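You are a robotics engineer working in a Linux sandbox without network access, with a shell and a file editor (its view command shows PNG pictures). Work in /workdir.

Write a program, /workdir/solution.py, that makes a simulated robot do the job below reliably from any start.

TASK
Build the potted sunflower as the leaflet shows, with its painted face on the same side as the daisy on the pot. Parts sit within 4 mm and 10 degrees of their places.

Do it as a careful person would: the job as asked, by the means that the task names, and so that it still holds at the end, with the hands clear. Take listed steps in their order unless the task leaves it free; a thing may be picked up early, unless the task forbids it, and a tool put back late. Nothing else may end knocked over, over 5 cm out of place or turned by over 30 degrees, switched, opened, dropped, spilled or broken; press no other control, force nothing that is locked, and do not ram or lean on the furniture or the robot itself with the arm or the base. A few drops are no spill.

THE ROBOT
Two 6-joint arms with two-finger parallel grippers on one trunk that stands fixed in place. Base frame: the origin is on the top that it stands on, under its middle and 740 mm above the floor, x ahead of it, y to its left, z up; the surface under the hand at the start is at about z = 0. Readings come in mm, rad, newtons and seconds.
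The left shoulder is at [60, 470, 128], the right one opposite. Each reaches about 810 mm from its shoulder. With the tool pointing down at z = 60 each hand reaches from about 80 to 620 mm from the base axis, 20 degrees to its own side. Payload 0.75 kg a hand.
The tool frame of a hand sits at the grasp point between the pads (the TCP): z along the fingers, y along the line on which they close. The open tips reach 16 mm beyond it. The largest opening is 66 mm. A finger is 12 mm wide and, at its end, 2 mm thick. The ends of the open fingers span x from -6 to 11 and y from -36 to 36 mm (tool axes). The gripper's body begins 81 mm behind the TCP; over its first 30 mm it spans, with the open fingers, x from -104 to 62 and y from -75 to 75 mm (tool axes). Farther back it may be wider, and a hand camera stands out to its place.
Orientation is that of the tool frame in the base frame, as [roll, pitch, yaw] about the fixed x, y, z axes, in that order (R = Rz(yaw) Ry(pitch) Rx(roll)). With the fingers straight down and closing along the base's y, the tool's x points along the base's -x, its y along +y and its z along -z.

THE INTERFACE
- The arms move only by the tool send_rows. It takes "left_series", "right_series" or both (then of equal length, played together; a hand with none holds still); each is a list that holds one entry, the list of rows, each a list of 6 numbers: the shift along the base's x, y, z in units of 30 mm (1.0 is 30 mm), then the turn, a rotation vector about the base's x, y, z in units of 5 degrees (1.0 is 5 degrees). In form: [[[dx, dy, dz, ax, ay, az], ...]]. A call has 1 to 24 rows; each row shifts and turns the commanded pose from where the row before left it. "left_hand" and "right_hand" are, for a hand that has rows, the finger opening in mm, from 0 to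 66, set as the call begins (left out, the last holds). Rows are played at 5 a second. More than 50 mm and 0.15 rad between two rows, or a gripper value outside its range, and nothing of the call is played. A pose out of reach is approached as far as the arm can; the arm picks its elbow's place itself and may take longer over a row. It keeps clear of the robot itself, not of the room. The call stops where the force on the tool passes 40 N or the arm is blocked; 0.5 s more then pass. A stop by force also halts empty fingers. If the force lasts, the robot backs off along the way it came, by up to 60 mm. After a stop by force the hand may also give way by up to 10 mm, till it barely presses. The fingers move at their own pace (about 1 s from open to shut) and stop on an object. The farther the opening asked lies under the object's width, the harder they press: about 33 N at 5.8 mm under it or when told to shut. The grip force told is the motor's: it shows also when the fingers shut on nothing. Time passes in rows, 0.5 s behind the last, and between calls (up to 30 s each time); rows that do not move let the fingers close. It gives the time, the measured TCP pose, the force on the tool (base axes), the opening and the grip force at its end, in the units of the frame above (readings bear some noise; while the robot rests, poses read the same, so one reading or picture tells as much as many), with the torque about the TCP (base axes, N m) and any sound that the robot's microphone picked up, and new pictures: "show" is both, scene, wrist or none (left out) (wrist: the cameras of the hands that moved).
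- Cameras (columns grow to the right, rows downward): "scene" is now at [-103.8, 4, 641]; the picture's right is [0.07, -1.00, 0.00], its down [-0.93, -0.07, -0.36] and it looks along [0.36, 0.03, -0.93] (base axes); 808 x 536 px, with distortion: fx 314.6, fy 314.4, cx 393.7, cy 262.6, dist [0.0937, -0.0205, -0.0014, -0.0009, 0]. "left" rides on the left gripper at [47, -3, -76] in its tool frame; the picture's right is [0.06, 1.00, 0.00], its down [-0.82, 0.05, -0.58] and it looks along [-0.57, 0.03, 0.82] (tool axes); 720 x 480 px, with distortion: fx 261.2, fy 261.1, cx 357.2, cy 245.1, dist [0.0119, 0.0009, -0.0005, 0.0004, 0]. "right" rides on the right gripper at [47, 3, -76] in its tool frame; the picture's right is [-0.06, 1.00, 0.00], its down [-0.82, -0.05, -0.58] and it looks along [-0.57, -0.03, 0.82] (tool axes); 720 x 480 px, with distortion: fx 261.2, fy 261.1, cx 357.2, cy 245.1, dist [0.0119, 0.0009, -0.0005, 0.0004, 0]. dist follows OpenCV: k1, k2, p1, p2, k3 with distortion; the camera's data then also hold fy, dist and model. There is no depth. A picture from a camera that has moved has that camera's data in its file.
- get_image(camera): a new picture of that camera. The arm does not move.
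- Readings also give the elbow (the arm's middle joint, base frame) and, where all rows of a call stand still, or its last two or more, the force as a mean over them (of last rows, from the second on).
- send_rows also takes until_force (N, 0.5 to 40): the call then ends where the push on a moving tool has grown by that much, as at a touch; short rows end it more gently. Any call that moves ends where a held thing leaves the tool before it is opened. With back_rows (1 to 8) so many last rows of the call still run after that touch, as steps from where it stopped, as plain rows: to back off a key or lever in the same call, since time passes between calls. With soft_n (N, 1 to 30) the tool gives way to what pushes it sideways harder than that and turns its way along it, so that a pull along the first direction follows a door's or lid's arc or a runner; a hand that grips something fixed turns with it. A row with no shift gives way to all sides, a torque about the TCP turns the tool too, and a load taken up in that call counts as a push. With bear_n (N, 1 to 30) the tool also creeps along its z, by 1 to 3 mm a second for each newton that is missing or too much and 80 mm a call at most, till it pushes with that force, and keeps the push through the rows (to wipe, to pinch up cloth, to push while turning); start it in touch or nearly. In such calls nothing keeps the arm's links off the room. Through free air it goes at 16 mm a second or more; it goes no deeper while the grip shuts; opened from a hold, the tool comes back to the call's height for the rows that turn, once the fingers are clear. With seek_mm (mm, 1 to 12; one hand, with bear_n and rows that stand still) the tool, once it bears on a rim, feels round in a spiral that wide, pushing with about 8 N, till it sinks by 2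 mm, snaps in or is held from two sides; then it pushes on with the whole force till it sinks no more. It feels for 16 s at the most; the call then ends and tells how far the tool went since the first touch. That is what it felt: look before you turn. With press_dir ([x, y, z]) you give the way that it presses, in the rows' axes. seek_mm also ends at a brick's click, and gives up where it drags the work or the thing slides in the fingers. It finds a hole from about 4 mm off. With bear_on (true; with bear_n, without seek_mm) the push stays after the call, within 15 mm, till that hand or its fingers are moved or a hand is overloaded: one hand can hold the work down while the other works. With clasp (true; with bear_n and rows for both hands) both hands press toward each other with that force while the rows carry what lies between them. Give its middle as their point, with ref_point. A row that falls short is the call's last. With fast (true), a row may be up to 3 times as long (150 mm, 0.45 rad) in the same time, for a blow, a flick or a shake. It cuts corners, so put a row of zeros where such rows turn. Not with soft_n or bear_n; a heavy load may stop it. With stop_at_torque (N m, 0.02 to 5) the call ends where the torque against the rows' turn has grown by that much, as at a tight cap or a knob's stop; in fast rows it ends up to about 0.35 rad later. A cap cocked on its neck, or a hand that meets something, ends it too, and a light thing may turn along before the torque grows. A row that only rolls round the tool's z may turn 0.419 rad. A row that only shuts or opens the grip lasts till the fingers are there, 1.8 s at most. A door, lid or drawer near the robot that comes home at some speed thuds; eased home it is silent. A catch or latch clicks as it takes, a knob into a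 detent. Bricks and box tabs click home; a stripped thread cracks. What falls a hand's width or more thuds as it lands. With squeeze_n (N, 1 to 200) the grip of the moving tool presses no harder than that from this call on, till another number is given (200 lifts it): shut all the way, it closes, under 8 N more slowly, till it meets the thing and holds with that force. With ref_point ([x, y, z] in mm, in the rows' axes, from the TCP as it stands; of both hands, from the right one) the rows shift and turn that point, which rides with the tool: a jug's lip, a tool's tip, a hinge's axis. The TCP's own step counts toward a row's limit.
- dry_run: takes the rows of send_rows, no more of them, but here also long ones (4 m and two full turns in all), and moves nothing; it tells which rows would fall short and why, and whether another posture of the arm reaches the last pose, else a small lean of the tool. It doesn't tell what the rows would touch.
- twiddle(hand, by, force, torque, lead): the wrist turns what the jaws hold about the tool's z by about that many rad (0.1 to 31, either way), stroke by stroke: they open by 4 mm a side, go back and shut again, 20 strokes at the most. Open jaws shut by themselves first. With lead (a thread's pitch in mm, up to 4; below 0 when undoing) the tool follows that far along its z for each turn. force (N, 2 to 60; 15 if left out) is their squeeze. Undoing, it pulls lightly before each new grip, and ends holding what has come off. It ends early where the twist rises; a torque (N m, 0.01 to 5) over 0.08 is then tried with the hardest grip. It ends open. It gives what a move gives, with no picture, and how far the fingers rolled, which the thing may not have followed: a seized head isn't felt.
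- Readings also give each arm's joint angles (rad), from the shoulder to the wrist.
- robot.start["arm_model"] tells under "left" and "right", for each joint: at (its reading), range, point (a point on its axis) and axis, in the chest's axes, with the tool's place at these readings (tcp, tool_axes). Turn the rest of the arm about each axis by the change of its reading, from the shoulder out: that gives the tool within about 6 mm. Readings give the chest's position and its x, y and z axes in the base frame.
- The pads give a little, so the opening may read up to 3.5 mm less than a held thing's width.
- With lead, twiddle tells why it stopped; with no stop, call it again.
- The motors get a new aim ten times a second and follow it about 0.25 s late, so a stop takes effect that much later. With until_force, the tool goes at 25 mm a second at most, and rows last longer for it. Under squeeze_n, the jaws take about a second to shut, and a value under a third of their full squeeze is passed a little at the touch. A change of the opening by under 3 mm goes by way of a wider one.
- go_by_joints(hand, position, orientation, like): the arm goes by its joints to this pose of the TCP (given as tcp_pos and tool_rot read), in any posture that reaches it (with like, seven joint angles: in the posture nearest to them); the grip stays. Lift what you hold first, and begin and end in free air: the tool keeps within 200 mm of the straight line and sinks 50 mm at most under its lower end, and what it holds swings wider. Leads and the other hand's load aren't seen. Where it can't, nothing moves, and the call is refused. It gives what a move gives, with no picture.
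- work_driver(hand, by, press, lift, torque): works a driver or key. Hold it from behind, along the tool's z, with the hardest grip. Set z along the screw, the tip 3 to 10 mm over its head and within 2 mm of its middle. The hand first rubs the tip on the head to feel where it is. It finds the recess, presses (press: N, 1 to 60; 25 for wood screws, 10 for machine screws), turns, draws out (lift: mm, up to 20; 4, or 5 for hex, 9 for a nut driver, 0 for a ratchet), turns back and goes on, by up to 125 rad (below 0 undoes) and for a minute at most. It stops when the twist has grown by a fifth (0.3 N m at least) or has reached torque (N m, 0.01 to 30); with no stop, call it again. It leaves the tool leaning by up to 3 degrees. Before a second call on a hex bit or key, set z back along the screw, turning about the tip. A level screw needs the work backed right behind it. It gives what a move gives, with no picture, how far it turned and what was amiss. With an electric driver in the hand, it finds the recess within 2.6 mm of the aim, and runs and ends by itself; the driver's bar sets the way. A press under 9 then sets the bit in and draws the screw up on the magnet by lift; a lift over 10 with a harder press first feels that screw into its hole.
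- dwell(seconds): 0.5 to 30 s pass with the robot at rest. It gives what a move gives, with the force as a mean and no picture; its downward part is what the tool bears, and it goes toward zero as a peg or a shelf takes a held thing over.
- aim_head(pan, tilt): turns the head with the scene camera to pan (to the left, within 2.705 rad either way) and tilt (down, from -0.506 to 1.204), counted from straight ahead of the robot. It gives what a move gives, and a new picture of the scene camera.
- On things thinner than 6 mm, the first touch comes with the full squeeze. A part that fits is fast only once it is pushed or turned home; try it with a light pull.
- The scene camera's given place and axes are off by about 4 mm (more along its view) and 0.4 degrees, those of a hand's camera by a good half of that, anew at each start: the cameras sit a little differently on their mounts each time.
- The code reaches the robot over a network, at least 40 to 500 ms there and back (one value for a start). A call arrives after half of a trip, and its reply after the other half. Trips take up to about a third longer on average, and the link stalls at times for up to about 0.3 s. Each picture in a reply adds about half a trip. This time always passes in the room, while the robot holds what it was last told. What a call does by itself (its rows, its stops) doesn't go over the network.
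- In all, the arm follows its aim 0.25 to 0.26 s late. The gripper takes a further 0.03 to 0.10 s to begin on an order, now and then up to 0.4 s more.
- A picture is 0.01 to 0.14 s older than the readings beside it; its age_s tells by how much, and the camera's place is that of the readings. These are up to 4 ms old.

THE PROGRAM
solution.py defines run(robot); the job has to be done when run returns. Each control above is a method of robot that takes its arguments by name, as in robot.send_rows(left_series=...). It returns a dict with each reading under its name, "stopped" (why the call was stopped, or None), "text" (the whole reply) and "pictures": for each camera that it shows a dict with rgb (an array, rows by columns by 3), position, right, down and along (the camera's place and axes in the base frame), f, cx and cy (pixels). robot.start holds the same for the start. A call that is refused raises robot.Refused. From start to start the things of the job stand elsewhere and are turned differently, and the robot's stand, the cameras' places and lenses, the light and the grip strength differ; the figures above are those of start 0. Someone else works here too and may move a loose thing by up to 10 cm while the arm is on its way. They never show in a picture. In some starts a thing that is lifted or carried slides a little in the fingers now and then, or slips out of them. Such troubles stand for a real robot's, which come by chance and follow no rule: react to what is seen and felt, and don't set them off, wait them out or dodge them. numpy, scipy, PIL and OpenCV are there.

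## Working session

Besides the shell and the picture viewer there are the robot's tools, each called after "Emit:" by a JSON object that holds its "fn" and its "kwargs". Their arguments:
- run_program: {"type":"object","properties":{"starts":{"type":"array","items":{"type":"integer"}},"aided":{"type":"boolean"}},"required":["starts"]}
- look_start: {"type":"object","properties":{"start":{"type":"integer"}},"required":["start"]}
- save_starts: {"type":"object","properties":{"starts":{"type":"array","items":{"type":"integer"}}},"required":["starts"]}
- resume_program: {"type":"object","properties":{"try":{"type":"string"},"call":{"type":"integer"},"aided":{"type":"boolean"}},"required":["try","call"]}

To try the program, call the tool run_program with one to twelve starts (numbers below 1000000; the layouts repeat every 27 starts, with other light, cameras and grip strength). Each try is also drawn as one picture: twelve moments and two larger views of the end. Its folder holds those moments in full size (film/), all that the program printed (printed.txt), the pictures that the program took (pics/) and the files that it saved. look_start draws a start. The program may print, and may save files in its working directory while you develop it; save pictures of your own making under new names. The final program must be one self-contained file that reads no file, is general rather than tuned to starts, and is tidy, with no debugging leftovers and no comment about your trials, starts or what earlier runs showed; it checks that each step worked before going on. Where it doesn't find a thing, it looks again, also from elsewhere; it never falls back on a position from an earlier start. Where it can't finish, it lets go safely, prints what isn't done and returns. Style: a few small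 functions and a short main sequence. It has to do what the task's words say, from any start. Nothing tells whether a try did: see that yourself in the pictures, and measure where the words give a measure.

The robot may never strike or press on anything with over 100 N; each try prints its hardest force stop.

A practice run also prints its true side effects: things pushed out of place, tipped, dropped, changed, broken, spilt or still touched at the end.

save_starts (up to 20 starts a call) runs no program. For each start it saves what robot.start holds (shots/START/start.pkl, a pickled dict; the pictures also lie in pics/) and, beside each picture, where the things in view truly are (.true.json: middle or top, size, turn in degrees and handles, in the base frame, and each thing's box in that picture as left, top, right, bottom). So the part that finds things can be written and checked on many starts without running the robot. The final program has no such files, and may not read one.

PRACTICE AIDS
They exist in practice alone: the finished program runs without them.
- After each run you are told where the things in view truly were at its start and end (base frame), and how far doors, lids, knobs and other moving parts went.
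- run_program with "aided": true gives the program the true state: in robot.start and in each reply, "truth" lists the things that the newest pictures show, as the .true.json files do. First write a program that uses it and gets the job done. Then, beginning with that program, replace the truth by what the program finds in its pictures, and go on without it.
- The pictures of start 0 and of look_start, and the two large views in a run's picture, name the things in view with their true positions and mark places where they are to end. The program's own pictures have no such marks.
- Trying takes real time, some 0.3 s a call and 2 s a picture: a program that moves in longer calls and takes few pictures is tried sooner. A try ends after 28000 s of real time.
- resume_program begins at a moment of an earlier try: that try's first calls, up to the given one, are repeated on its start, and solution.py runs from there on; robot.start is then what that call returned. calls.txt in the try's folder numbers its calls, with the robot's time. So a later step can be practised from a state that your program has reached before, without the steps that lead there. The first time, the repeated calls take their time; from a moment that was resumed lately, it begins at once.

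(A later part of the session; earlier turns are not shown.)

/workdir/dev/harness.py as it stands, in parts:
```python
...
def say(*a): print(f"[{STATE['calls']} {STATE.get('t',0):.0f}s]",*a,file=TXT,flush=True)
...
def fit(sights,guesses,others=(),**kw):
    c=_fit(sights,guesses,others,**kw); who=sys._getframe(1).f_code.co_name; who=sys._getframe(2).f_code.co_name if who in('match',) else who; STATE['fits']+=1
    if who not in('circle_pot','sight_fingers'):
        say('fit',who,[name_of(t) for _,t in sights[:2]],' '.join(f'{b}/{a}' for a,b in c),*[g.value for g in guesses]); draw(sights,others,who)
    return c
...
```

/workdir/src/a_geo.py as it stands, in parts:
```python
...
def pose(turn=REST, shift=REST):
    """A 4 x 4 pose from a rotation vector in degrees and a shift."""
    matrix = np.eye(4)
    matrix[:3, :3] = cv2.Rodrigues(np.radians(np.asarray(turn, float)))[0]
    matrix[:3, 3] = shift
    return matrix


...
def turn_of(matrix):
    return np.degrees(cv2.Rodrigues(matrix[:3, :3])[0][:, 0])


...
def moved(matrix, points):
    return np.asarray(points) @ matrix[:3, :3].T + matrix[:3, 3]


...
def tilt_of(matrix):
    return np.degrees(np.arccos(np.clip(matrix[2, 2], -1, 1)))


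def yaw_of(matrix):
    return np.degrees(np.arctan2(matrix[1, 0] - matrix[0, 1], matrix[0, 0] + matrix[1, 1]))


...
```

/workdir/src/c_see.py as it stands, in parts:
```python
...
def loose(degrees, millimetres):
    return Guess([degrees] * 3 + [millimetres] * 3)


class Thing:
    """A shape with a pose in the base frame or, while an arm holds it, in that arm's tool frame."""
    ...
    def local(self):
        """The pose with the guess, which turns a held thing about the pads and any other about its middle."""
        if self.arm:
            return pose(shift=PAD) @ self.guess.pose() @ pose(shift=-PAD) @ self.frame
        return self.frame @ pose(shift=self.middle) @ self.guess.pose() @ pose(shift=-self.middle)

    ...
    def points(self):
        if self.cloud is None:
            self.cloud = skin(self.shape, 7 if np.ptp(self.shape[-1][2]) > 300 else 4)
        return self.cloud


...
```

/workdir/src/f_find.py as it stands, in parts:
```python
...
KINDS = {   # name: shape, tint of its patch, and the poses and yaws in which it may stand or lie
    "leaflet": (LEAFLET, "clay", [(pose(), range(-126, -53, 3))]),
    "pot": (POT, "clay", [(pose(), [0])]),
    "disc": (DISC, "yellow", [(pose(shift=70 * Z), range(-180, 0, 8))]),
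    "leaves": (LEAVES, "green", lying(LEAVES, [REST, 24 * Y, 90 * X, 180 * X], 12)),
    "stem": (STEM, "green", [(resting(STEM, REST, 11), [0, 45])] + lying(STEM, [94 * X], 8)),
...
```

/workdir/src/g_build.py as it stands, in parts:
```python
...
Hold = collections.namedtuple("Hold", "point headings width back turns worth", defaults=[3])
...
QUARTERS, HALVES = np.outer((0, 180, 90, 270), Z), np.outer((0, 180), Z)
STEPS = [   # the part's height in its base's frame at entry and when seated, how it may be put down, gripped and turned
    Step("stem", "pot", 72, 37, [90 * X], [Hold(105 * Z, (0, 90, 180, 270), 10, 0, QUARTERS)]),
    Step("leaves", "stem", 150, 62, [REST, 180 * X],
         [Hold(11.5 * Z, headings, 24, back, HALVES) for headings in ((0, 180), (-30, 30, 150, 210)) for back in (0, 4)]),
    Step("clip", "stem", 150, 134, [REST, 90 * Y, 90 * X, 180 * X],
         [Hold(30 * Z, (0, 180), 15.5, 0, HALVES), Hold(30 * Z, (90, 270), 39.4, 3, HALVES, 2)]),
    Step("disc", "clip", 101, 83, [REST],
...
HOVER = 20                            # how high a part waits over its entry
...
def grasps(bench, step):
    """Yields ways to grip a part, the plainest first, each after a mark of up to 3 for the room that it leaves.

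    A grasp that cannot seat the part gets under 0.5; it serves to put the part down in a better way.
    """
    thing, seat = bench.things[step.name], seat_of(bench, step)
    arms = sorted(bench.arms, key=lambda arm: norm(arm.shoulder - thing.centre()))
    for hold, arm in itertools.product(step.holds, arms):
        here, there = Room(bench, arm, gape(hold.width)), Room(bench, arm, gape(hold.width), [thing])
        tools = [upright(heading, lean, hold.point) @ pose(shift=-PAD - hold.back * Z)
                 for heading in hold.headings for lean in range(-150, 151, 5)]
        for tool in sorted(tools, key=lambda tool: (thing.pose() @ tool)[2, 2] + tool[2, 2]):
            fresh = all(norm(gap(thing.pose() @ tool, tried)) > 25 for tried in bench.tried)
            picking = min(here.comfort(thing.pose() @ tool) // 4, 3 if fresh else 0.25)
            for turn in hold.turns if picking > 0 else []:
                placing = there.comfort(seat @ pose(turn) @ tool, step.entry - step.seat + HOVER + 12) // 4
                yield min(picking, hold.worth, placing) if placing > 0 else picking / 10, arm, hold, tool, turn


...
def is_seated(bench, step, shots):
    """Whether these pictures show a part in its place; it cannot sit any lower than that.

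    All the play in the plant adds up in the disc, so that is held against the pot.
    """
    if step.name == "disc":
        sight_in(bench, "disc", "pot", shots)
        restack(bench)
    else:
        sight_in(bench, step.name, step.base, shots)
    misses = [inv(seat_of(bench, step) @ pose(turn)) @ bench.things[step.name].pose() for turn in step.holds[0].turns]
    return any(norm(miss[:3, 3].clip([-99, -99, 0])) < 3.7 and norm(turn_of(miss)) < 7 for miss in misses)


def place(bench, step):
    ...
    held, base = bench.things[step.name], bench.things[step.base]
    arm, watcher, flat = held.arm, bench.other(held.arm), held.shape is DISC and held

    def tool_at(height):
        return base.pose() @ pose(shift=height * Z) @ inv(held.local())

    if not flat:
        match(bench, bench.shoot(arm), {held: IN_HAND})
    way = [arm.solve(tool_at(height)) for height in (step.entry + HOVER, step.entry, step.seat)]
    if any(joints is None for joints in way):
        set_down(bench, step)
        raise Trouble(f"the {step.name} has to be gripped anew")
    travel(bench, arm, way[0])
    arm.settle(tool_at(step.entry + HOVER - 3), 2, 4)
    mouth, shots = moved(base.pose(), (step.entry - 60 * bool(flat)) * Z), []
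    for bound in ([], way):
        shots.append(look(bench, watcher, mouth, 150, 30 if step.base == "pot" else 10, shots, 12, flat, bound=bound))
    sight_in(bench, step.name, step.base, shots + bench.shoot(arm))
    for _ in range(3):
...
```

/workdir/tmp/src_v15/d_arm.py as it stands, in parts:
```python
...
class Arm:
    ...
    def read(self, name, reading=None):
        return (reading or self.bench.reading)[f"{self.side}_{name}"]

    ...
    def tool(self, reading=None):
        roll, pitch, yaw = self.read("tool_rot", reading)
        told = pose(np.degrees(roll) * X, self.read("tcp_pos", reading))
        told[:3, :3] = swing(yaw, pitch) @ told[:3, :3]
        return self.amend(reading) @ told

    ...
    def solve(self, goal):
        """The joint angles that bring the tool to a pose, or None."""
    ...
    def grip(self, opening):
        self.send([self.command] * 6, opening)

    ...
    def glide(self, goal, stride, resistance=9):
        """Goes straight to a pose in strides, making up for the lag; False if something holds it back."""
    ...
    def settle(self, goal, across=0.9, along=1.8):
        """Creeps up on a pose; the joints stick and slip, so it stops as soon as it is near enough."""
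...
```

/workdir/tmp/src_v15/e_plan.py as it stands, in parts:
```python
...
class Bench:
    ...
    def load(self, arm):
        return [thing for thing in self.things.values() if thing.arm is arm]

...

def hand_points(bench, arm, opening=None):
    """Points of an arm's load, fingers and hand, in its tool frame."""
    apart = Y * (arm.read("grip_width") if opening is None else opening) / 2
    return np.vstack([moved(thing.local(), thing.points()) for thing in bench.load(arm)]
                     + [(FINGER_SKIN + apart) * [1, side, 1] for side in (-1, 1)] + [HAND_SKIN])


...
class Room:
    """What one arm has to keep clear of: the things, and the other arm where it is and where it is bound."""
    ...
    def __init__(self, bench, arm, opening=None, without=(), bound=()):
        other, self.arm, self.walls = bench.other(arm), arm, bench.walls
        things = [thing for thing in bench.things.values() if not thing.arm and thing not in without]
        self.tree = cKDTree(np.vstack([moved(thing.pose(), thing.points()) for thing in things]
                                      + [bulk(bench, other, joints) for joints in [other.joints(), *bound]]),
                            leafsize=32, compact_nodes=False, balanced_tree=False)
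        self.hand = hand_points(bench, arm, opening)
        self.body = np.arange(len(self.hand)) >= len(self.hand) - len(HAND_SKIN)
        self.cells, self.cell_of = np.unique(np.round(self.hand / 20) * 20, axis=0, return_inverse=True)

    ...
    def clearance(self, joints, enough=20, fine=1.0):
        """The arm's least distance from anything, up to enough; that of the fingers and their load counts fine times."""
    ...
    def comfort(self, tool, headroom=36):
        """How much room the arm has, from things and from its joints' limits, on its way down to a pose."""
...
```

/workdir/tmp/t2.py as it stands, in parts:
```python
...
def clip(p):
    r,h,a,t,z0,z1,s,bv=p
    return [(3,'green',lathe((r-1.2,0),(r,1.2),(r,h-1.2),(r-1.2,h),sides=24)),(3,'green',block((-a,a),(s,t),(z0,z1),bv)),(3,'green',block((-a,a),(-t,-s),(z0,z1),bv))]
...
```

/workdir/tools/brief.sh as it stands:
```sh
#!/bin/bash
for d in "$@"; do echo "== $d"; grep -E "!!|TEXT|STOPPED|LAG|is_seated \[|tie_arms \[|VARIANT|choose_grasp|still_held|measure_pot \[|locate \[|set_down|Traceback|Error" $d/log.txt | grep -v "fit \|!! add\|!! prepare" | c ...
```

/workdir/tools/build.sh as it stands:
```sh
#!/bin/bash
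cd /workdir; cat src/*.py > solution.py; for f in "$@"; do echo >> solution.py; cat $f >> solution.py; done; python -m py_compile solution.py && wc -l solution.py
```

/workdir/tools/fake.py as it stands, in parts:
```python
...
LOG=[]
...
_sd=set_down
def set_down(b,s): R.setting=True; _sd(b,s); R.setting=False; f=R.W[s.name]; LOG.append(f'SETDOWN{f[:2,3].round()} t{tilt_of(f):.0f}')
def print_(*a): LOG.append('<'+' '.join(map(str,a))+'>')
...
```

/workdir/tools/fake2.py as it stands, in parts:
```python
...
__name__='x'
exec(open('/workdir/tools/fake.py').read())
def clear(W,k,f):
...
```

```bash
cd /workdir && cat > tools/ed.py <<'E'
def sub(p,a,b):
    p='/workdir/'+p; s=open(p).read(); assert s.count(a)>=1,(p,a); open(p,'w').write(s.replace(a,b))
def between(p,a,b,new):
    p='/workdir/'+p; s=open(p).read(); i=s.index(a); j=s.index(b,i) if b else len(s); open(p,'w').write(s[:i]+new+s[j:])
E
python3 - <<'E'
exec(open('/workdir/tools/ed.py').read())
p='src/g_build.py'
sub(p,'''Hold(30 * Z, (90, 270), 39.4, 3, HALVES, 2)]),''','''Hold(30 * Z, (90, 270), 39.4, 3, HALVES, 2),
          Hold(10 * Z, range(0, 360, 30), 25.8, 3, HALVES, 1.5)]),''')
sub(p,'''picking = min(here.comfort(thing.pose() @ tool) // 4, 3 if fresh else 0.25)''','''picking = min(here.comfort(thing.pose() @ tool) // 4, 3) / (1 if fresh else 4)''')
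sub(p,'''else picking / 10, arm''','''else (picking - tool[2, 2]) / 10, arm''')
sub(p,'''    way = [arm.solve(tool_at(height)) for height in (step.entry + HOVER, step.entry, step.seat)]
    if any(joints is None for joints in way):
''','''    way = [arm.solve(tool_at(height)) for height in (step.entry + HOVER, step.entry, step.seat)]
    if any(joints is None or Room(bench, arm, without=[held]).clearance(joints) < 2 for joints in way):
''')
p='src/e_plan.py'
sub(p,'''def hand_points(bench, arm, opening=None):''','''def hand_points(bench, arm, opening=None, without=()):''')
sub(p,'''for thing in bench.load(arm)]
                     +''','''for thing in bench.load(arm) if thing not in without]
                     +''')
sub(p,'self.hand = hand_points(bench, arm, opening)','self.hand = hand_points(bench, arm, opening, without)')
E
(timeout 570 python3 tools/fake2.py pc 102 103 104 106 109 110 > tmp/a.txt 2>&1 & timeout 570 python3 tools/fake2.py pc 112 117 118 119 120 > tmp/b.txt 2>&1; wait); cat tmp/a.txt tmp/b.txt | cut -c1-500
```

```text
21 t681 c382 p79 cpu40 | pot[152.  56.] -116 | clip[ 298. -253.] t97 | stem r0 10 13/16 | leaves r1 25 15/13 | clip r2 85 5/16 | disc l0 0 14/12 | <the sunflower is built>
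22 t714 c352 p91 cpu105 | pot[103.  91.] -102 | clip[73. 19.] t97 | stem r0 15 16/16 | leaves r1 25 16/13 | <no grasp of the clip leaves room> | <no grasp of the clip leaves room> | <no grasp of the clip leaves room> | <no grasp of the clip leaves room> | <no grasp of the clip leaves room> | <no grasp of the clip leaves room> | <no grasp of the clip leaves room> | <no grasp of the clip leaves room> | <not built in: clip, disc>
23 t627 c361 p79 cpu39 | pot[206.  88.] 29 | clip[215. -20.] t71 | stem r0 25 16/16 | leaves r1 30 14/15 | clip r2 65 9/10 | disc l0 0 15/14 | <the sunflower is built>
25 t724 c382 p94 cpu110 | pot[239.  30.] -55 | clip[ 137. -328.] t180 | stem r0 5 16/16 | leaves r1 25 15/13 | clip r2 135 12/-1 | SETDOWN[ 283. -322.] t90 | <the clip has to be gripped anew> | <no grasp of the clip leaves room> | <no grasp of the clip leaves room> | <no grasp of the clip leaves room> | <no grasp of the clip leaves room> | <no grasp of the clip leaves room> | <no grasp of the clip leaves room> | <no grasp of the clip leaves room> | <not built in: clip, disc>
 1 t705 c371 p94 cpu122 | pot[ 84. 123.] -13 | clip[190.  50.] t180 | stem r0 25 16/16 | leaves r2 35 5/11 | clip r2 120 10/-1 | SETDOWN[ 286. -307.] t90 | <the clip has to be gripped anew> | <no grasp of the clip leaves room> | <no grasp of the clip leaves room> | <no grasp of the clip leaves room> | <no grasp of the clip leaves room> | <no grasp of the clip leaves room> | <no grasp of the clip leaves room> | <no grasp of the clip leaves room> | <not built in: clip, disc>
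 2 t691 c347 p91 cpu97 | pot[100. -46.] -174 | clip[196. -38.] t71 | stem r0 0 16/16 | leaves r1 25 15/13 | <no grasp of the clip leaves room> | <no grasp of the clip leaves room> | <no grasp of the clip leaves room> | <no grasp of the clip leaves room> | <no grasp of the clip leaves room> | <no grasp of the clip leaves room> | <no grasp of the clip leaves room> | <no grasp of the clip leaves room> | <not built in: clip, disc>
 4 t687 c373 p94 cpu76 | pot[212.  65.] -72 | clip[179. -19.] t180 | stem r0 15 16/16 | leaves r1 20 13/11 | clip r2 120 14/-1 | SETDOWN[ 281. -330.] t90 | <the clip has to be gripped anew> | <no grasp of the clip leaves room> | <no grasp of the clip leaves room> | <no grasp of the clip leaves room> | <no grasp of the clip leaves room> | <no grasp of the clip leaves room> | <no grasp of the clip leaves room> | <no grasp of the clip leaves room> | <not built in: clip, disc>
 9 t697 c378 p94 cpu69 | pot[210.  17.] 116 | clip[ 136. -349.] t180 | stem r0 0 16/16 | leaves r1 25 16/13 | clip r2 140 14/-1 | SETDOWN[ 310. -296.] t90 | <the clip has to be gripped anew> | <no grasp of the clip leaves room> | <no grasp of the clip leaves room> | <no grasp of the clip leaves room> | <no grasp of the clip leaves room> | <no grasp of the clip leaves room> | <no grasp of the clip leaves room> | <no grasp of the clip leaves room> | <not built in: clip, disc>
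10 t692 c341 p91 cpu99 | pot[179.  23.] 71 | clip[78.  7.] t97 | stem r0 0 14/16 | leaves r1 25 16/13 | <no grasp of the clip leaves room> | <no grasp of the clip leaves room> | <no grasp of the clip leaves room> | <no grasp of the clip leaves room> | <no grasp of the clip leaves room> | <no grasp of the clip leaves room> | <no grasp of the clip leaves room> | <no grasp of the clip leaves room> | <not built in: clip, disc>
11 t755 c395 p94 cpu119 | pot[220. 119.] 32 | clip[194.  41.] t180 | stem r0 35 16/16 | leaves r1 45 8/16 | clip l2 135 16/-1 | SETDOWN[ 89. 189.] t180 | <the clip has to be gripped anew> | <no grasp of the clip leaves room> | <no grasp of the clip leaves room> | <no grasp of the clip leaves room> | <no grasp of the clip leaves room> | <no grasp of the clip leaves room> | <no grasp of the clip leaves room> | <no grasp of the clip leaves room> | <not built in: clip, disc>
12 t700 c377 p79 cpu40 | pot[179.  16.] -124 | clip[  80. -302.] t71 | stem r0 0 14/16 | leaves r1 25 16/13 | clip r2 45 8/16 | disc l0 10 15/14 | <the sunflower is built>
```

```bash
cd /workdir && python3 - <<'E'
exec(open('/workdir/tools/ed.py').read())
sub('tools/fake.py',"f=R.W[s.name]; LOG","f=R.W[s.name]; f[2,3]-=moved(f,b.things[s.name].points())[:,2].min(); b.things[s.name]=Thing(KINDS[s.name][0],f); LOG")
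E
(timeout 570 python3 tools/fake2.py pc 106 109 112 124 125 > tmp/a.txt 2>&1 & timeout 570 python3 tools/fake2.py pc 117 119 126 127 128 > tmp/b.txt 2>&1; wait); cat tmp/a.txt tmp/b.txt | cut -c1-500
```

```text
25 t771 c432 p87 cpu88 | pot[239.  30.] -55 | clip[ 137. -328.] t180 | stem r0 5 16/16 | leaves r1 25 15/13 | clip r2 135 12/-1 | SETDOWN[ 283. -322.] t90 | <the clip has to be gripped anew> | clip r1 70 12/16 | disc l0 10 15/16 | <the sunflower is built>
 1 t772 c435 p87 cpu94 | pot[ 84. 123.] -13 | clip[190.  50.] t180 | stem r0 25 16/16 | leaves r2 35 5/11 | clip r2 120 10/-1 | SETDOWN[ 286. -307.] t90 | <the clip has to be gripped anew> | clip r2 50 4/16 | disc l0 0 15/16 | <the sunflower is built>
 4 t744 c421 p87 cpu35 | pot[212.  65.] -72 | clip[179. -19.] t180 | stem r0 15 16/16 | leaves r1 20 13/11 | clip r2 120 14/-1 | SETDOWN[ 281. -330.] t90 | <the clip has to be gripped anew> | clip r0 60 13/16 | disc l0 5 15/16 | <the sunflower is built>
16 t751 c423 p87 cpu70 | pot[203. 123.] 12 | clip[98. 46.] t180 | stem r0 30 16/16 | leaves r3 35 6/16 | clip r2 120 14/-1 | SETDOWN[ 229. -317.] t90 | <the clip has to be gripped anew> | clip r0 65 14/15 | disc l0 0 15/16 | <the sunflower is built>
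17 t768 c445 p87 cpu129 | pot[147.  44.] -164 | clip[ 236. -262.] t97 | stem r0 5 16/16 | leaves r1 35 4/12 | clip r1 130 16/-1 | SETDOWN[ 304. -300.] t90 | <the clip has to be gripped anew> | clip r1 90 9/16 | disc r0 45 15/16 | <the sunflower is built>
 9 t766 c433 p87 cpu43 | pot[210.  17.] 116 | clip[ 136. -349.] t180 | stem r0 0 16/16 | leaves r1 25 16/13 | clip r2 140 14/-1 | SETDOWN[ 310. -296.] t90 | <the clip has to be gripped anew> | clip r0 60 13/16 | disc l0 10 15/16 | <the sunflower is built>
11 t874 c504 p95 cpu108 | pot[220. 119.] 32 | clip[194.  41.] t180 | stem r0 35 16/16 | leaves r1 45 8/16 | clip l2 135 16/-1 | SETDOWN[ 89. 189.] t180 | <the clip has to be gripped anew> | clip l2 120 14/-1 | SETDOWN[106. 208.] t90 | <the clip has to be gripped anew> | clip l2 100 8/12 | disc l0 0 15/16 | <the sunflower is built>
18 t745 c423 p87 cpu46 | pot[233.  34.] -79 | clip[ 187. -300.] t180 | stem r0 5 16/16 | leaves r1 25 12/13 | clip r2 120 12/-1 | SETDOWN[ 256. -286.] t90 | <the clip has to be gripped anew> | clip r0 60 13/16 | disc l0 10 15/16 | <the sunflower is built>
19 t777 c433 p87 cpu41 | pot[226.  68.] 43 | clip[ 124. -331.] t180 | stem r0 15 16/16 | leaves r1 25 16/13 | clip r2 140 14/-1 | SETDOWN[ 233. -299.] t90 | <the clip has to be gripped anew> | clip r0 60 13/16 | disc l0 5 15/13 | <the sunflower is built>
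20 t698 c377 p79 cpu52 | pot[100.  40.] 114 | clip[143. -22.] t71 | stem r0 0 14/15 | leaves r1 10 16/8 | clip r0 40 9/16 | disc l0 5 15/16 | <the sunflower is built>
```

```bash
cd /workdir && (timeout 570 python3 tools/fake2.py p $(seq 200 213) > tmp/a.txt 2>&1 & timeout 570 python3 tools/fake2.py l $(seq 300 309) > tmp/b.txt 2>&1; wait); cat tmp/a.txt tmp/b.txt | sed -E 's/(<no grasp of the [a-z]+ leaves room> \| )+/NOGRASP /' | cut -c1-400
```

```text
11 t676 c373 p79 cpu30 | pot[116. -17.] 34 | stem r0 0 16/16 | leaves r1 25 15/13 | clip r0 0 13/16 | disc l0 25 15/16 | <the sunflower is built>
12 t669 c367 p79 cpu44 | pot[223.  55.] -38 | stem r0 10 16/14 | leaves r1 35 14/16 | clip r0 35 10/11 | disc l0 5 15/15 | <the sunflower is built>
13 t680 c374 p79 cpu39 | pot[123.  85.] -142 | stem r0 15 16/14 | leaves r1 25 15/13 | clip r0 25 10/13 | disc l0 0 15/16 | <the sunflower is built>
14 t747 c429 p87 cpu49 | pot[171. 111.] -165 | stem r0 25 16/16 | leaves r3 0 9/-1 | SETDOWN[212.  17.] t0 | <the leaves has to be gripped anew> | leaves l1 25 14/13 | clip r1 30 16/16 | disc l0 0 15/16 | <the sunflower is built>
15 t675 c374 p79 cpu38 | pot[160.  74.] -119 | stem r0 15 15/13 | leaves r1 25 16/13 | clip r0 15 11/11 | disc l0 0 15/14 | <the sunflower is built>
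16 t696 c376 p79 cpu48 | pot[221.  18.] 149 | stem r0 0 16/15 | leaves r1 15 16/9 | clip r0 20 11/11 | disc l0 10 15/13 | <the sunflower is built>
17 t684 c377 p79 cpu37 | pot[170. -58.] -86 | stem r0 0 16/16 | leaves r1 40 8/16 | clip r0 0 13/16 | disc r0 45 15/16 | <the sunflower is built>
18 t627 c357 p79 cpu47 | pot[164. 114.] -158 | stem r0 25 16/16 | leaves r1 45 8/14 | clip r0 45 10/9 | disc l0 10 15/16 | <the sunflower is built>
19 t682 c370 p79 cpu40 | pot[217. 109.] -97 | stem r0 25 16/16 | leaves r1 30 15/15 | clip r0 30 9/16 | disc l0 0 15/16 | <the sunflower is built>
20 t649 c365 p79 cpu38 | pot[127.  87.] 150 | stem r0 15 16/16 | leaves l1 35 14/16 | clip r0 40 10/12 | disc l0 0 15/16 | <the sunflower is built>
21 t641 c365 p79 cpu31 | pot[140. -58.] -79 | stem r0 0 16/14 | leaves r1 25 15/13 | clip r0 0 13/14 | disc l0 25 15/16 | <the sunflower is built>
22 t655 c366 p79 cpu29 | pot[198.   3.] -130 | stem r0 0 16/16 | leaves r1 25 16/13 | clip r0 0 13/16 | disc l0 20 13/16 | <the sunflower is built>
23 t689 c373 p79 cpu33 | pot[172. -18.] 168 | stem r0 0 14/16 | leaves r1 25 15/13 | clip r0 0 13/16 | disc l0 30 15/16 | <the sunflower is built>
 3 t692 c376 p79 cpu44 | leaves[ 259. -159.] t24 | stem r0 10 15/14 | leaves r1 15 12/9 | clip r0 15 11/14 | disc l0 0 15/12 | <the sunflower is built>
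 4 t715 c390 p79 cpu52 | leaves[223. -43.] t24 | stem r0 0 16/16 | leaves r1 45 9/9 | clip r0 0 10/16 | disc l0 30 15/13 | <the sunflower is built>
 5 t931 c558 p101 cpu254 | leaves[ 238. -332.] t180 | stem r0 10 16/16 | leaves r0 140 12/-1 | SETDOWN[ 321. -249.] t180 | <the leaves has to be gripped anew> | leaves r0 130 16/-1 | SETDOWN[ 307. -291.] t180 | <the leaves has to be gripped anew> | leaves r0 130 16/-1 | SETDOWN[ 328. -281.] t180 | <the leaves has to be gripped anew> | leaves r0 130 16/-1 | SETDOWN[ 305. -240.] t180 | <the leaves h
 6 t586 c265 p77 cpu79 | leaves[252.   8.] t90 | stem r0 0 14/14 | NOGRASP <not built in: leaves, clip, disc>
 7 t520 c253 p77 cpu78 | leaves[ 93. -69.] t180 | stem r0 0 16/16 | NOGRASP <not built in: leaves, clip, disc>
```

```bash
cd /workdir && sed -i "s/who=sys._getframe(1).f_code.co_name; /who=sys._getframe(1).f_code.co_name; who='best_fit' if who=='fits' else who; /" dev/harness.py && tools/build.sh dev/harness.py
```

```text
1364 solution.py
```

Emit:
{"fn": "run_program", "kwargs": {"starts": [39,52,46,48,49,50], "aided": true}}

```text
start 39: the program ran to its end; ended at 791 s after 398 calls; force stops 0; side effects: none; picture: runs/024_start39/film.png
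truly, at the start (base frame, mm): daisy pot middle [146.0, 58.0, 36.0], turned 146.0 degrees; square stem middle [198.0, -115.0, 86.0], turned -90.0 degrees; leaf pair middle [236.0, -311.0, 16.0], turned 176.0 degrees; disc clip middle [74.0, -158.0, 30.0], turned 164.0 degrees; sunflower disc middle [170.0, 223.0, 70.0], turned -115.0 degrees; sunflower leaflet middle [390.0, 57.0, 133.0], turned -94.0 degrees; sunflower disc holder middle [172.0, 222.0, 16.0], turned -115.0 degrees; flower parts board middle [148.0, -170.0, 20.0], turned -90.0 degrees
truly, at the end (base frame, mm): daisy pot middle [146.0, 58.0, 36.0], turned 146.0 degrees; square stem middle [146.0, 58.0, 112.0], turned -124.0 degrees; leaf pair middle [146.0, 58.0, 114.0], turned 145.0 degrees; disc clip middle [147.0, 59.0, 192.0], turned 145.0 degrees; sunflower disc middle [149.0, 61.0, 254.0], turned 145.0 degrees; sunflower disc holder middle [171.0, 224.0, 16.0], turned -115.0 degrees; brush box middle [270.0, -723.0, 10.0], turned 1.0 degrees; flower parts board middle [147.0, -172.0, 20.0], turned -90.0 degrees; sunflower leaflet middle [390.0, 57.0, 133.0], turned -94.0 degrees
the sunflower is built
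t 791.1 calls 398 cpu 102

start 52: the program ran to its end; ended at 1010 s after 531 calls; force stops 0; side effects: none; picture: runs/024_start52/film.png
truly, at the start (base frame, mm): daisy pot middle [187.0, 35.0, 36.0], turned -99.0 degrees; square stem middle [195.0, -123.0, 86.0], turned -93.0 degrees; leaf pair middle [56.0, -136.0, 25.0], turned 179.0 degrees; disc clip middle [156.0, -309.0, 19.0], turned 92.0 degrees; sunflower disc middle [198.0, 291.0, 70.0], turned -57.0 degrees; sunflower leaflet middle [386.0, 43.0, 133.0], turned -88.0 degrees; flower parts board middle [142.0, -175.0, 20.0], turned -93.0 degrees; sunflower disc holder middle [200.0, 292.0, 16.0], turned -57.0 degrees
truly, at the end (base frame, mm): daisy pot middle [118.0, 25.0, 36.0], turned -96.0 degrees; square stem middle [117.0, 25.0, 112.0], turned -6.0 degrees; leaf pair middle [117.0, 25.0, 114.0], turned 84.0 degrees; disc clip middle [117.0, 25.0, 191.0], turned -97.0 degrees; sunflower disc middle [116.0, 26.0, 254.0], turned -98.0 degrees; sunflower disc holder middle [198.0, 292.0, 16.0], turned -57.0 degrees; brush box middle [270.0, -723.0, 10.0], turned 1.0 degrees; flower parts board middle [141.0, -177.0, 20.0], turned -93.0 degrees
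the pot is not where it was seen
the disc does not sit right
the sunflower is built
t 1010.3 calls 531 cpu 121

start 46: the program ran to its end; ended at 754 s after 407 calls; force stops 0; side effects: none; picture: runs/024_start46/film.png
truly, at the start (base frame, mm): daisy pot middle [170.0, 45.0, 36.0], turned -65.0 degrees; square stem middle [203.0, -111.0, 86.0], turned -94.0 degrees; leaf pair middle [98.0, -189.0, 25.0], turned 161.0 degrees; disc clip middle [211.0, -167.0, 30.0], turned 179.0 degrees; sunflower disc middle [121.0, 261.0, 70.0], turned -97.0 degrees; sunflower leaflet middle [385.0, -3.0, 133.0], turned -87.0 degrees; flower parts board middle [149.0, -163.0, 20.0], turned -94.0 degrees; sunflower disc holder middle [123.0, 261.0, 16.0], turned -97.0 degrees
truly, at the end (base frame, mm): daisy pot middle [170.0, 45.0, 36.0], turned -65.0 degrees; square stem middle [170.0, 45.0, 112.0], turned 25.0 degrees; leaf pair middle [170.0, 45.0, 114.0], turned -65.0 degrees; disc clip middle [170.0, 45.0, 192.0], turned -65.0 degrees; sunflower disc middle [168.0, 46.0, 254.0], turned -65.0 degrees; sunflower disc holder middle [122.0, 261.0, 16.0], turned -97.0 degrees; brush box middle [270.0, -723.0, 10.0], turned 1.0 degrees; flower parts board middle [148.0, -163.0, 20.0], turned -94.0 degrees
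the sunflower is built
t 753.9 calls 407 cpu 104

start 48: the program ran to its end; ended at 718 s after 394 calls; force stops 0; side effects: none; picture: runs/024_start48/film.png
truly, at the start (base frame, mm): daisy pot middle [177.0, -24.0, 36.0], turned 77.0 degrees; square stem middle [198.0, -165.0, 86.0], turned -90.0 degrees; leaf pair middle [80.0, -185.0, 25.0], turned -15.0 degrees; disc clip middle [298.0, -318.0, 21.0], turned 5.0 degrees; sunflower disc middle [185.0, 190.0, 70.0], turned -111.0 degrees; flower parts board middle [148.0, -220.0, 20.0], turned -90.0 degrees; sunflower disc holder middle [188.0, 189.0, 16.0], turned -111.0 degrees; sunflower leaflet middle [367.0, 72.0, 133.0], turned -92.0 degrees
truly, at the end (base frame, mm): daisy pot middle [177.0, -24.0, 36.0], turned 77.0 degrees; square stem middle [177.0, -24.0, 112.0], turned -13.0 degrees; leaf pair middle [177.0, -24.0, 114.0], turned 77.0 degrees; disc clip middle [177.0, -24.0, 191.0], turned 77.0 degrees; sunflower disc middle [175.0, -25.0, 254.0], turned 78.0 degrees; sunflower disc holder middle [186.0, 191.0, 16.0], turned -111.0 degrees; flower parts board middle [146.0, -224.0, 20.0], turned -90.0 degrees; sunflower leaflet middle [367.0, 72.0, 133.0], turned -92.0 degrees; brush box middle [270.0, -773.0, 10.0], turned 1.0 degrees
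the sunflower is built
t 717.6 calls 394 cpu 105

start 49: the program ran to its end; ended at 747 s after 408 calls; force stops 0; side effects: none; picture: runs/024_start49/film.png
truly, at the start (base frame, mm): daisy pot middle [127.0, 35.0, 36.0], turned -168.0 degrees; square stem middle [169.0, -114.0, 86.0], turned -80.0 degrees; leaf pair middle [109.0, -280.0, 25.0], turned -41.0 degrees; disc clip middle [295.0, -220.0, 21.0], turned 139.0 degrees; sunflower disc middle [192.0, 293.0, 70.0], turned -92.0 degrees; sunflower leaflet middle [386.0, 114.0, 133.0], turned -87.0 degrees; flower parts board middle [129.0, -177.0, 20.0], turned -80.0 degrees; sunflower disc holder middle [195.0, 293.0, 16.0], turned -92.0 degrees
truly, at the end (base frame, mm): daisy pot middle [127.0, 35.0, 36.0], turned -168.0 degrees; square stem middle [127.0, 35.0, 112.0], turned 101.0 degrees; leaf pair middle [126.0, 35.0, 114.0], turned 11.0 degrees; disc clip middle [127.0, 35.0, 192.0], turned 12.0 degrees; sunflower disc middle [126.0, 37.0, 254.0], turned -168.0 degrees; sunflower disc holder middle [194.0, 294.0, 16.0], turned -92.0 degrees; sunflower leaflet middle [386.0, 114.0, 133.0], turned -87.0 degrees; brush box middle [270.0, -723.0, 10.0], turned 1.0 degrees; flower parts board middle [129.0, -180.0, 20.0], turned -80.0 degrees
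the sunflower is built
t 746.6 calls 408 cpu 109

start 50: the program ran to its end; ended at 759 s after 421 calls; force stops 0; side effects: none; picture: runs/024_start50/film.png
truly, at the start (base frame, mm): daisy pot middle [158.0, 39.0, 36.0], turned 118.0 degrees; square stem middle [198.0, -115.0, 86.0], turned -90.0 degrees; leaf pair middle [170.0, -299.0, 16.0], turned -4.0 degrees; disc clip middle [-4.0, -147.0, 21.0], turned -128.0 degrees; sunflower disc middle [160.0, 249.0, 70.0], turned -69.0 degrees; sunflower leaflet middle [383.0, 89.0, 133.0], turned -84.0 degrees; sunflower disc holder middle [163.0, 250.0, 16.0], turned -69.0 degrees; flower parts board middle [148.0, -170.0, 20.0], turned -90.0 degrees
truly, at the end (base frame, mm): daisy pot middle [158.0, 39.0, 36.0], turned 118.0 degrees; square stem middle [158.0, 39.0, 112.0], turned 117.0 degrees; leaf pair middle [157.0, 39.0, 114.0], turned -63.0 degrees; disc clip middle [157.0, 39.0, 191.0], turned 118.0 degrees; sunflower disc middle [154.0, 39.0, 254.0], turned 118.0 degrees; sunflower disc holder middle [163.0, 251.0, 16.0], turned -69.0 degrees; brush box middle [270.0, -723.0, 10.0], turned 1.0 degrees; sunflower leaflet middle [383.0, 89.0, 133.0], turned -84.0 degrees; flower parts board middle [147.0, -171.0, 20.0], turned -90.0 degrees
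the sunflower is built
t 759.4 calls 421 cpu 107
```

```bash
cd /workdir; grep -h "is_seated \['disc" runs/024_*/log.txt; cat tmp/t40.py; python3 tmp/t40.py runs/024_start*; W=160 tools/brief.sh runs/024_* | grep "==\|!!\|LAG\|STOP\|TEXT"
```

```text
[396 781s] is_seated ['disc'] 0.8s True [-0.5 -2.6  2.1] [ 3.4  0.8 -1. ]
[405 744s] is_seated ['disc'] 0.7s True [-1.6 -1.8  2.1] [ 1.5 -0.5  0.6]
[392 708s] is_seated ['disc'] 0.7s True [-0.9  2.7  1.6] [-1.9  0.   1.4]
[406 738s] is_seated ['disc'] 0.8s True [ 1.2 -3.1  0.8] [ 2.4  0.  -0. ]
[419 748s] is_seated ['disc'] 0.8s True [0.7 2.6 2.1] [-3.1  0.5  0.3]
[438 840s] is_seated ['disc'] 0.8s False [-1.   3.6  0.7] [-3.6 -0.5 -1.4]
[451 871s] is_seated ['disc'] 0.7s False [-0.8  3.7  1. ] [-3.9 -0.5 -1.3]
[528 999s] is_seated ['disc'] 0.7s True [-1.8 -2.3  1.3] [ 0.7 -0.5 -1.8]
import pickle,sys,re,numpy as np
for d in sys.argv[1:]:
    R=pickle.load(open(d+'/log.pkl','rb')); L=open(d+'/log.txt').read()
    ends=[int(c) for c in re.findall(r"\[(\d+) \d+s\] let_go \['disc'\]",L)]
    print(d); T={}; last=None
    for i,r in enumerate(R):
        for t in r.get('truth') or []: T[t['name']]=t
        e=[c for c in ends if c-7<=i<=c+22]
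        if not e: continue
        P,D,C=T['daisy pot'],T['sunflower disc'],T['disc clip']; a=np.radians(-P['yaw']); Rm=np.array([[np.cos(a),-np.sin(a)],[np.sin(a),np.cos(a)]])
        s=f"d{np.round(Rm@np.subtract(D['centre'],P['centre'])[:2],1)} z{D['centre'][2]:.0f} t{D['tilt']} c{np.round(Rm@np.subtract(C['centre'],P['centre'])[:2],1)} t{C['tilt']}"
        if s!=last or i==e[0]-7: print('  ' if i>e[0]-7 else ' *',i-e[0],f"{r['t']:.0f}s w{r['left_grip_width']}",s)
        last=s
runs/024_start39
 * -7 736s w0.0 d[ 1.4 -0.3] z254 t91 c[-0.8 -0.6] t1
   -5 738s w0.0 d[ 1.9 -1.1] z254 t91 c[0. 0.] t2
   -4 740s w4.1 d[-1.1 -1.9] z254 t92 c[ 0.6 -0.8] t0
   -3 742s w28.0 d[-0.8 -4.2] z254 t94 c[-0.3 -1.4] t0
runs/024_start46
 * -7 705s w0.0 d[-0.5  1.3] z254 t90 c[0.8 1.8] t1
   -6 706s w0.0 d[0. 0.] z254 t90 c[0.4 0.9] t0
   -5 708s w3.9 d[-1.8 -1.4] z254 t91 c[0. 0.] t0
   -4 710s w27.9 d[-1.8 -1.4] z254 t92 c[0. 0.] t0
runs/024_start48
 * -7 674s w0.0 d[0. 0.] z255 t90 c[0. 0.] t0
   -6 674s w0.0 d[1.  0.2] z254 t90 c[1.  0.2] t0
   -5 675s w0.0 d[1.  0.2] z254 t90 c[-1.  -0.2] t0
   -4 677s w3.8 d[-1.2  0.7] z254 t89 c[0. 0.] t0
   -3 679s w28.1 d[-1.4  1.7] z254 t88 c[0. 0.] t0
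runs/024_start49
 * -7 703s w0.0 d[ 1.  -0.2] z254 t90 c[ 1.  -0.2] t0
   -6 704s w0.0 d[ 0.8 -1.2] z254 t90 c[ 0.8 -1.2] t1
   -5 705s w0.0 d[ 1.  -0.2] z254 t90 c[0. 0.] t0
   -4 706s w3.9 d[ 0.8 -1.2] z254 t92 c[0. 0.] t0
   -3 708s w28.1 d[ 0.6 -2.2] z254 t92 c[0. 0.] t0
runs/024_start50
 * -7 710s w0.2 d[1.4 0.4] z254 t90 c[0.5 0.9] t0
   -6 710s w0.2 d[0.5 0.9] z254 t90 c[0.5 0.9] t0
   -5 711s w0.2 d[ 0.9 -0.5] z254 t90 c[0. 0.] t0
   -4 713s w4.0 d[1.4 0.4] z254 t90 c[0.5 0.9] t0
   -3 715s w28.2 d[1.9 3.5] z254 t87 c[0.5 0.9] t0
runs/024_start52
 * -7 799s w0.0 d[ 0.1 -1. ] z254 t90 c[ 0.1 -1. ] t0
   -6 800s w0.0 d[-0.9 -1.1] z254 t90 c[-0.9 -1.1] t0
   -5 801s w0.0 d[ 0.1 -1. ] z254 t90 c[ 0.1 -1. ] t0
   -4 803s w4.1 d[-1.  -0.1] z254 t89 c[ 0.1 -1. ] t0
   -3 805s w27.7 d[-1.3  2.9] z254 t86 c[0. 0.] t0
 * -7 958s w0.0 d[ 0.1 -1. ] z256 t90 c[ 0.1 -1. ] t0
   -6 958s w0.0 d[-0.9 -1.1] z254 t90 c[-0.9 -1.1] t0
   -5 959s w0.0 d[-0.8 -2.1] z254 t90 c[ 0.1 -1. ] t0
   -4 961s w4.2 d[-0.8 -2.1] z254 t91 c[ 0.1 -1. ] t0
== runs/024_start39
== runs/024_start46
== runs/024_start48
== runs/024_start49
== runs/024_start50
== runs/024_start52
[27 70s] !! measure_pot Trouble('the pot is not where it was seen')
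```

```bash
cd /workdir && python3 - <<'E'
exec(open('/workdir/tools/ed.py').read())
sub('src/g_build.py','''    return any(norm(miss[:3, 3].clip([-99, -99, 0])) < 3.7 and norm(turn_of(miss)) < 7 for miss in misses)''','''    miss = min(misses, key=lambda miss: norm(turn_of(miss)))
    return norm(miss[:2, 3]) < 3.5 and miss[2, 3] < 3.2 and tilt_of(miss) < 2.8 and abs(yaw_of(miss)) < 7''')
E
cat > dev/lean.py <<'E'
# experiment: release variants for the disc
_lg0=let_go; DONE=[]
def rel():
    P,D=STATE['truth']['daisy pot'],STATE['truth']['sunflower disc']; a=np.radians(-P['yaw'])
    d=np.array([[np.cos(a),-np.sin(a)],[np.sin(a),np.cos(a)]])@np.subtract(D['centre'],P['centre'])[:2]
    return f"{d[0]:.1f} {d[1]:.1f} {D['centre'][2]:.0f} {D['tilt']-90}"
def let_go(bench,name):
    if name=='disc' and not DONE:
        DONE.append(1); held=bench.things[name]; arm=held.arm; base=bench.things['clip']; step=STEPS[3]
        def at(h,dy=0,lean=0): return base.pose()@pose(shift=(0,dy,h-step.seat+41))@pose(-lean*X)@pose(shift=(step.seat-41)*Z)@inv(held.local())
        for k,(dy,lean) in enumerate([(0,0),(1,1.5),(-1,-1.5),(2,2),(-2,-2),(1,3),(-1,-3),(0,0),(2,0),(-2,0),(3,3),(-3,-3),(-1,1.5),(1,-1.5),(0,2),(0,-2)]):
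            arm.glide(at(step.seat+6),3); arm.settle(at(step.seat+5,dy,lean),.45,2); arm.glide(at(step.seat-3,dy,lean),2,7)
            e=inv(base.pose())@held.pose(); e2=moved(e,(41-step.seat)*Z); a=rel(); arm.grip(arm.read('grip_width')+3.5); b=rel(); arm.grip(28); arm.grip(28)
            say('VARIANT',dy,lean,f'| {e2[1]:.1f} {-turn_of(e)[0]:.1f} |',a,'|',b,'|',rel())
            arm.settle(at(step.seat),.7,2); arm.grip(0)
            f=inv(arm.tool())@base.pose()@pose(shift=step.seat*Z); old=held.local(); old[:3,3]+=(f[:3,3]-old[:3,3])*[1,0,1]; held.frame=old; held.guess=loose(.01,.01)
    _lg0(bench,name)
E
tools/build.sh dev/harness.py dev/lean.py
```

```text
1383 solution.py
```

Emit:
{"fn": "run_program", "kwargs": {"starts": [51,53,1020,35,38], "aided": true}}

```text
start 51: the program ran to its end; ended at 1198 s after 752 calls; force stops 0; side effects: none; picture: runs/025_start51/film.png
truly, at the start (base frame, mm): daisy pot middle [123.0, 62.0, 36.0], turned -90.0 degrees; square stem middle [205.0, -123.0, 86.0], turned -89.0 degrees; leaf pair middle [105.0, -254.0, 25.0], turned 148.0 degrees; disc clip middle [228.0, -212.0, 30.0], turned 159.0 degrees; sunflower disc middle [203.0, 243.0, 70.0], turned -105.0 degrees; sunflower leaflet middle [391.0, 40.0, 133.0], turned -84.0 degrees; flower parts board middle [156.0, -179.0, 20.0], turned -89.0 degrees; sunflower disc holder middle [206.0, 243.0, 16.0], turned -105.0 degrees
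truly, at the end (base frame, mm): daisy pot middle [123.0, 62.0, 36.0], turned -90.0 degrees; square stem middle [123.0, 62.0, 112.0], turned 0.0 degrees; leaf pair middle [122.0, 61.0, 114.0], turned -90.0 degrees; disc clip middle [123.0, 61.0, 192.0], turned -91.0 degrees; sunflower disc middle [123.0, 63.0, 254.0], turned -91.0 degrees; sunflower disc holder middle [204.0, 243.0, 16.0], turned -104.0 degrees; brush box middle [270.0, -723.0, 10.0], turned 1.0 degrees; flower parts board middle [155.0, -181.0, 20.0], turned -89.0 degrees
the sunflower is built
t 1198.0 calls 752 cpu 121

start 53: the program ran to its end; ended at 1468 s after 788 calls; force stops 0; side effects: none; picture: runs/025_start53/film.png
truly, at the start (base frame, mm): daisy pot middle [180.0, 65.0, 36.0], turned -103.0 degrees; square stem middle [198.0, -115.0, 86.0], turned -90.0 degrees; leaf pair middle [25.0, -220.0, 16.0], turned 31.0 degrees; disc clip middle [156.0, -291.0, 21.0], turned 13.0 degrees; sunflower disc middle [123.0, 290.0, 70.0], turned -115.0 degrees; sunflower leaflet middle [383.0, 76.0, 133.0], turned -89.0 degrees; sunflower disc holder middle [125.0, 289.0, 16.0], turned -115.0 degrees; flower parts board middle [148.0, -170.0, 20.0], turned -90.0 degrees; brush box middle [270.0, -723.0, 10.0], turned 1.0 degrees
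truly, at the end (base frame, mm): daisy pot middle [133.0, 126.0, 36.0], turned -104.0 degrees; square stem middle [133.0, 126.0, 112.0], turned -14.0 degrees; leaf pair middle [133.0, 126.0, 114.0], turned -104.0 degrees; disc clip middle [132.0, 126.0, 192.0], turned -104.0 degrees; sunflower disc middle [132.0, 125.0, 254.0], turned -104.0 degrees; sunflower disc holder middle [124.0, 290.0, 16.0], turned -114.0 degrees; brush box middle [270.0, -723.0, 10.0], turned 1.0 degrees; flower parts board middle [148.0, -172.0, 20.0], turned -90.0 degrees; sunflower leaflet middle [383.0, 76.0, 133.0], turned -89.0 degrees
the pot is not where it was seen
the sunflower is built
t 1467.7 calls 788 cpu 112

start 1020: the program ran to its end; ended at 1063 s after 733 calls; force stops 0; side effects: none; picture: runs/025_start1020/film.png
truly, at the start (base frame, mm): daisy pot middle [177.0, -24.0, 36.0], turned 77.0 degrees; square stem middle [198.0, -165.0, 86.0], turned -90.0 degrees; leaf pair middle [80.0, -185.0, 25.0], turned -15.0 degrees; disc clip middle [297.0, -318.0, 21.0], turned 5.0 degrees; sunflower disc middle [185.0, 190.0, 70.0], turned -111.0 degrees; flower parts board middle [148.0, -220.0, 20.0], turned -90.0 degrees; sunflower disc holder middle [188.0, 189.0, 16.0], turned -111.0 degrees; sunflower leaflet middle [367.0, 72.0, 133.0], turned -92.0 degrees
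truly, at the end (base frame, mm): daisy pot middle [177.0, -24.0, 36.0], turned 77.0 degrees; square stem middle [177.0, -24.0, 112.0], turned -13.0 degrees; leaf pair middle [177.0, -24.0, 114.0], turned 78.0 degrees; disc clip middle [177.0, -24.0, 192.0], turned 78.0 degrees; sunflower disc middle [178.0, -23.0, 254.0], turned 78.0 degrees; sunflower disc holder middle [189.0, 189.0, 16.0], turned -111.0 degrees; flower parts board middle [147.0, -223.0, 20.0], turned -90.0 degrees; sunflower leaflet middle [367.0, 72.0, 133.0], turned -92.0 degrees; brush box middle [270.0, -773.0, 10.0], turned 1.0 degrees
the sunflower is built
t 1063.2 calls 733 cpu 92

start 35: the program ran to its end; ended at 1167 s after 796 calls; force stops 0; side effects: none; picture: runs/025_start35/film.png
truly, at the start (base frame, mm): daisy pot middle [186.0, 76.0, 36.0], turned -88.0 degrees; square stem middle [198.0, -115.0, 86.0], turned -90.0 degrees; leaf pair middle [109.0, -217.0, 25.0], turned 83.0 degrees; disc clip middle [40.0, -210.0, 21.0], turned 48.0 degrees; sunflower disc middle [122.0, 254.0, 70.0], turned -82.0 degrees; sunflower leaflet middle [375.0, 63.0, 133.0], turned -88.0 degrees; flower parts board middle [148.0, -170.0, 20.0], turned -90.0 degrees; sunflower disc holder middle [124.0, 254.0, 16.0], turned -82.0 degrees
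truly, at the end (base frame, mm): daisy pot middle [197.0, 130.0, 36.0], turned -90.0 degrees; square stem middle [198.0, 130.0, 112.0], turned -1.0 degrees; leaf pair middle [198.0, 130.0, 114.0], turned 88.0 degrees; disc clip middle [198.0, 130.0, 192.0], turned -91.0 degrees; sunflower disc middle [197.0, 130.0, 254.0], turned -92.0 degrees; sunflower disc holder middle [125.0, 256.0, 16.0], turned -81.0 degrees; brush box middle [270.0, -723.0, 10.0], turned 1.0 degrees; flower parts board middle [147.0, -172.0, 20.0], turned -90.0 degrees; sunflower leaflet middle [375.0, 63.0, 133.0], turned -88.0 degrees
the pot is not where it was seen
the leaves was moved
the sunflower is built
t 1166.8 calls 796 cpu 108

start 38: the program ran to its end; ended at 1423 s after 791 calls; force stops 0; side effects: none; picture: runs/025_start38/film.png
truly, at the start (base frame, mm): daisy pot middle [166.0, 50.0, 36.0], turned 23.0 degrees; square stem middle [197.0, -124.0, 86.0], turned -92.0 degrees; leaf pair middle [85.0, -144.0, 25.0], turned -19.0 degrees; disc clip middle [237.0, -191.0, 30.0], turned 94.0 degrees; sunflower disc middle [185.0, 272.0, 70.0], turned -73.0 degrees; sunflower leaflet middle [369.0, 3.0, 133.0], turned -89.0 degrees; flower parts board middle [145.0, -178.0, 20.0], turned -92.0 degrees; sunflower disc holder middle [187.0, 273.0, 16.0], turned -73.0 degrees
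truly, at the end (base frame, mm): daisy pot middle [166.0, 50.0, 36.0], turned 23.0 degrees; square stem middle [166.0, 50.0, 112.0], turned -157.0 degrees; leaf pair middle [165.0, 50.0, 114.0], turned -158.0 degrees; disc clip middle [166.0, 50.0, 192.0], turned 22.0 degrees; sunflower disc middle [166.0, 50.0, 254.0], turned 23.0 degrees; sunflower disc holder middle [186.0, 274.0, 16.0], turned -72.0 degrees; brush box middle [270.0, -723.0, 10.0], turned 1.0 degrees; flower parts board middle [145.0, -179.0, 20.0], turned -92.0 degrees
the sunflower is built
t 1422.8 calls 791 cpu 103
```

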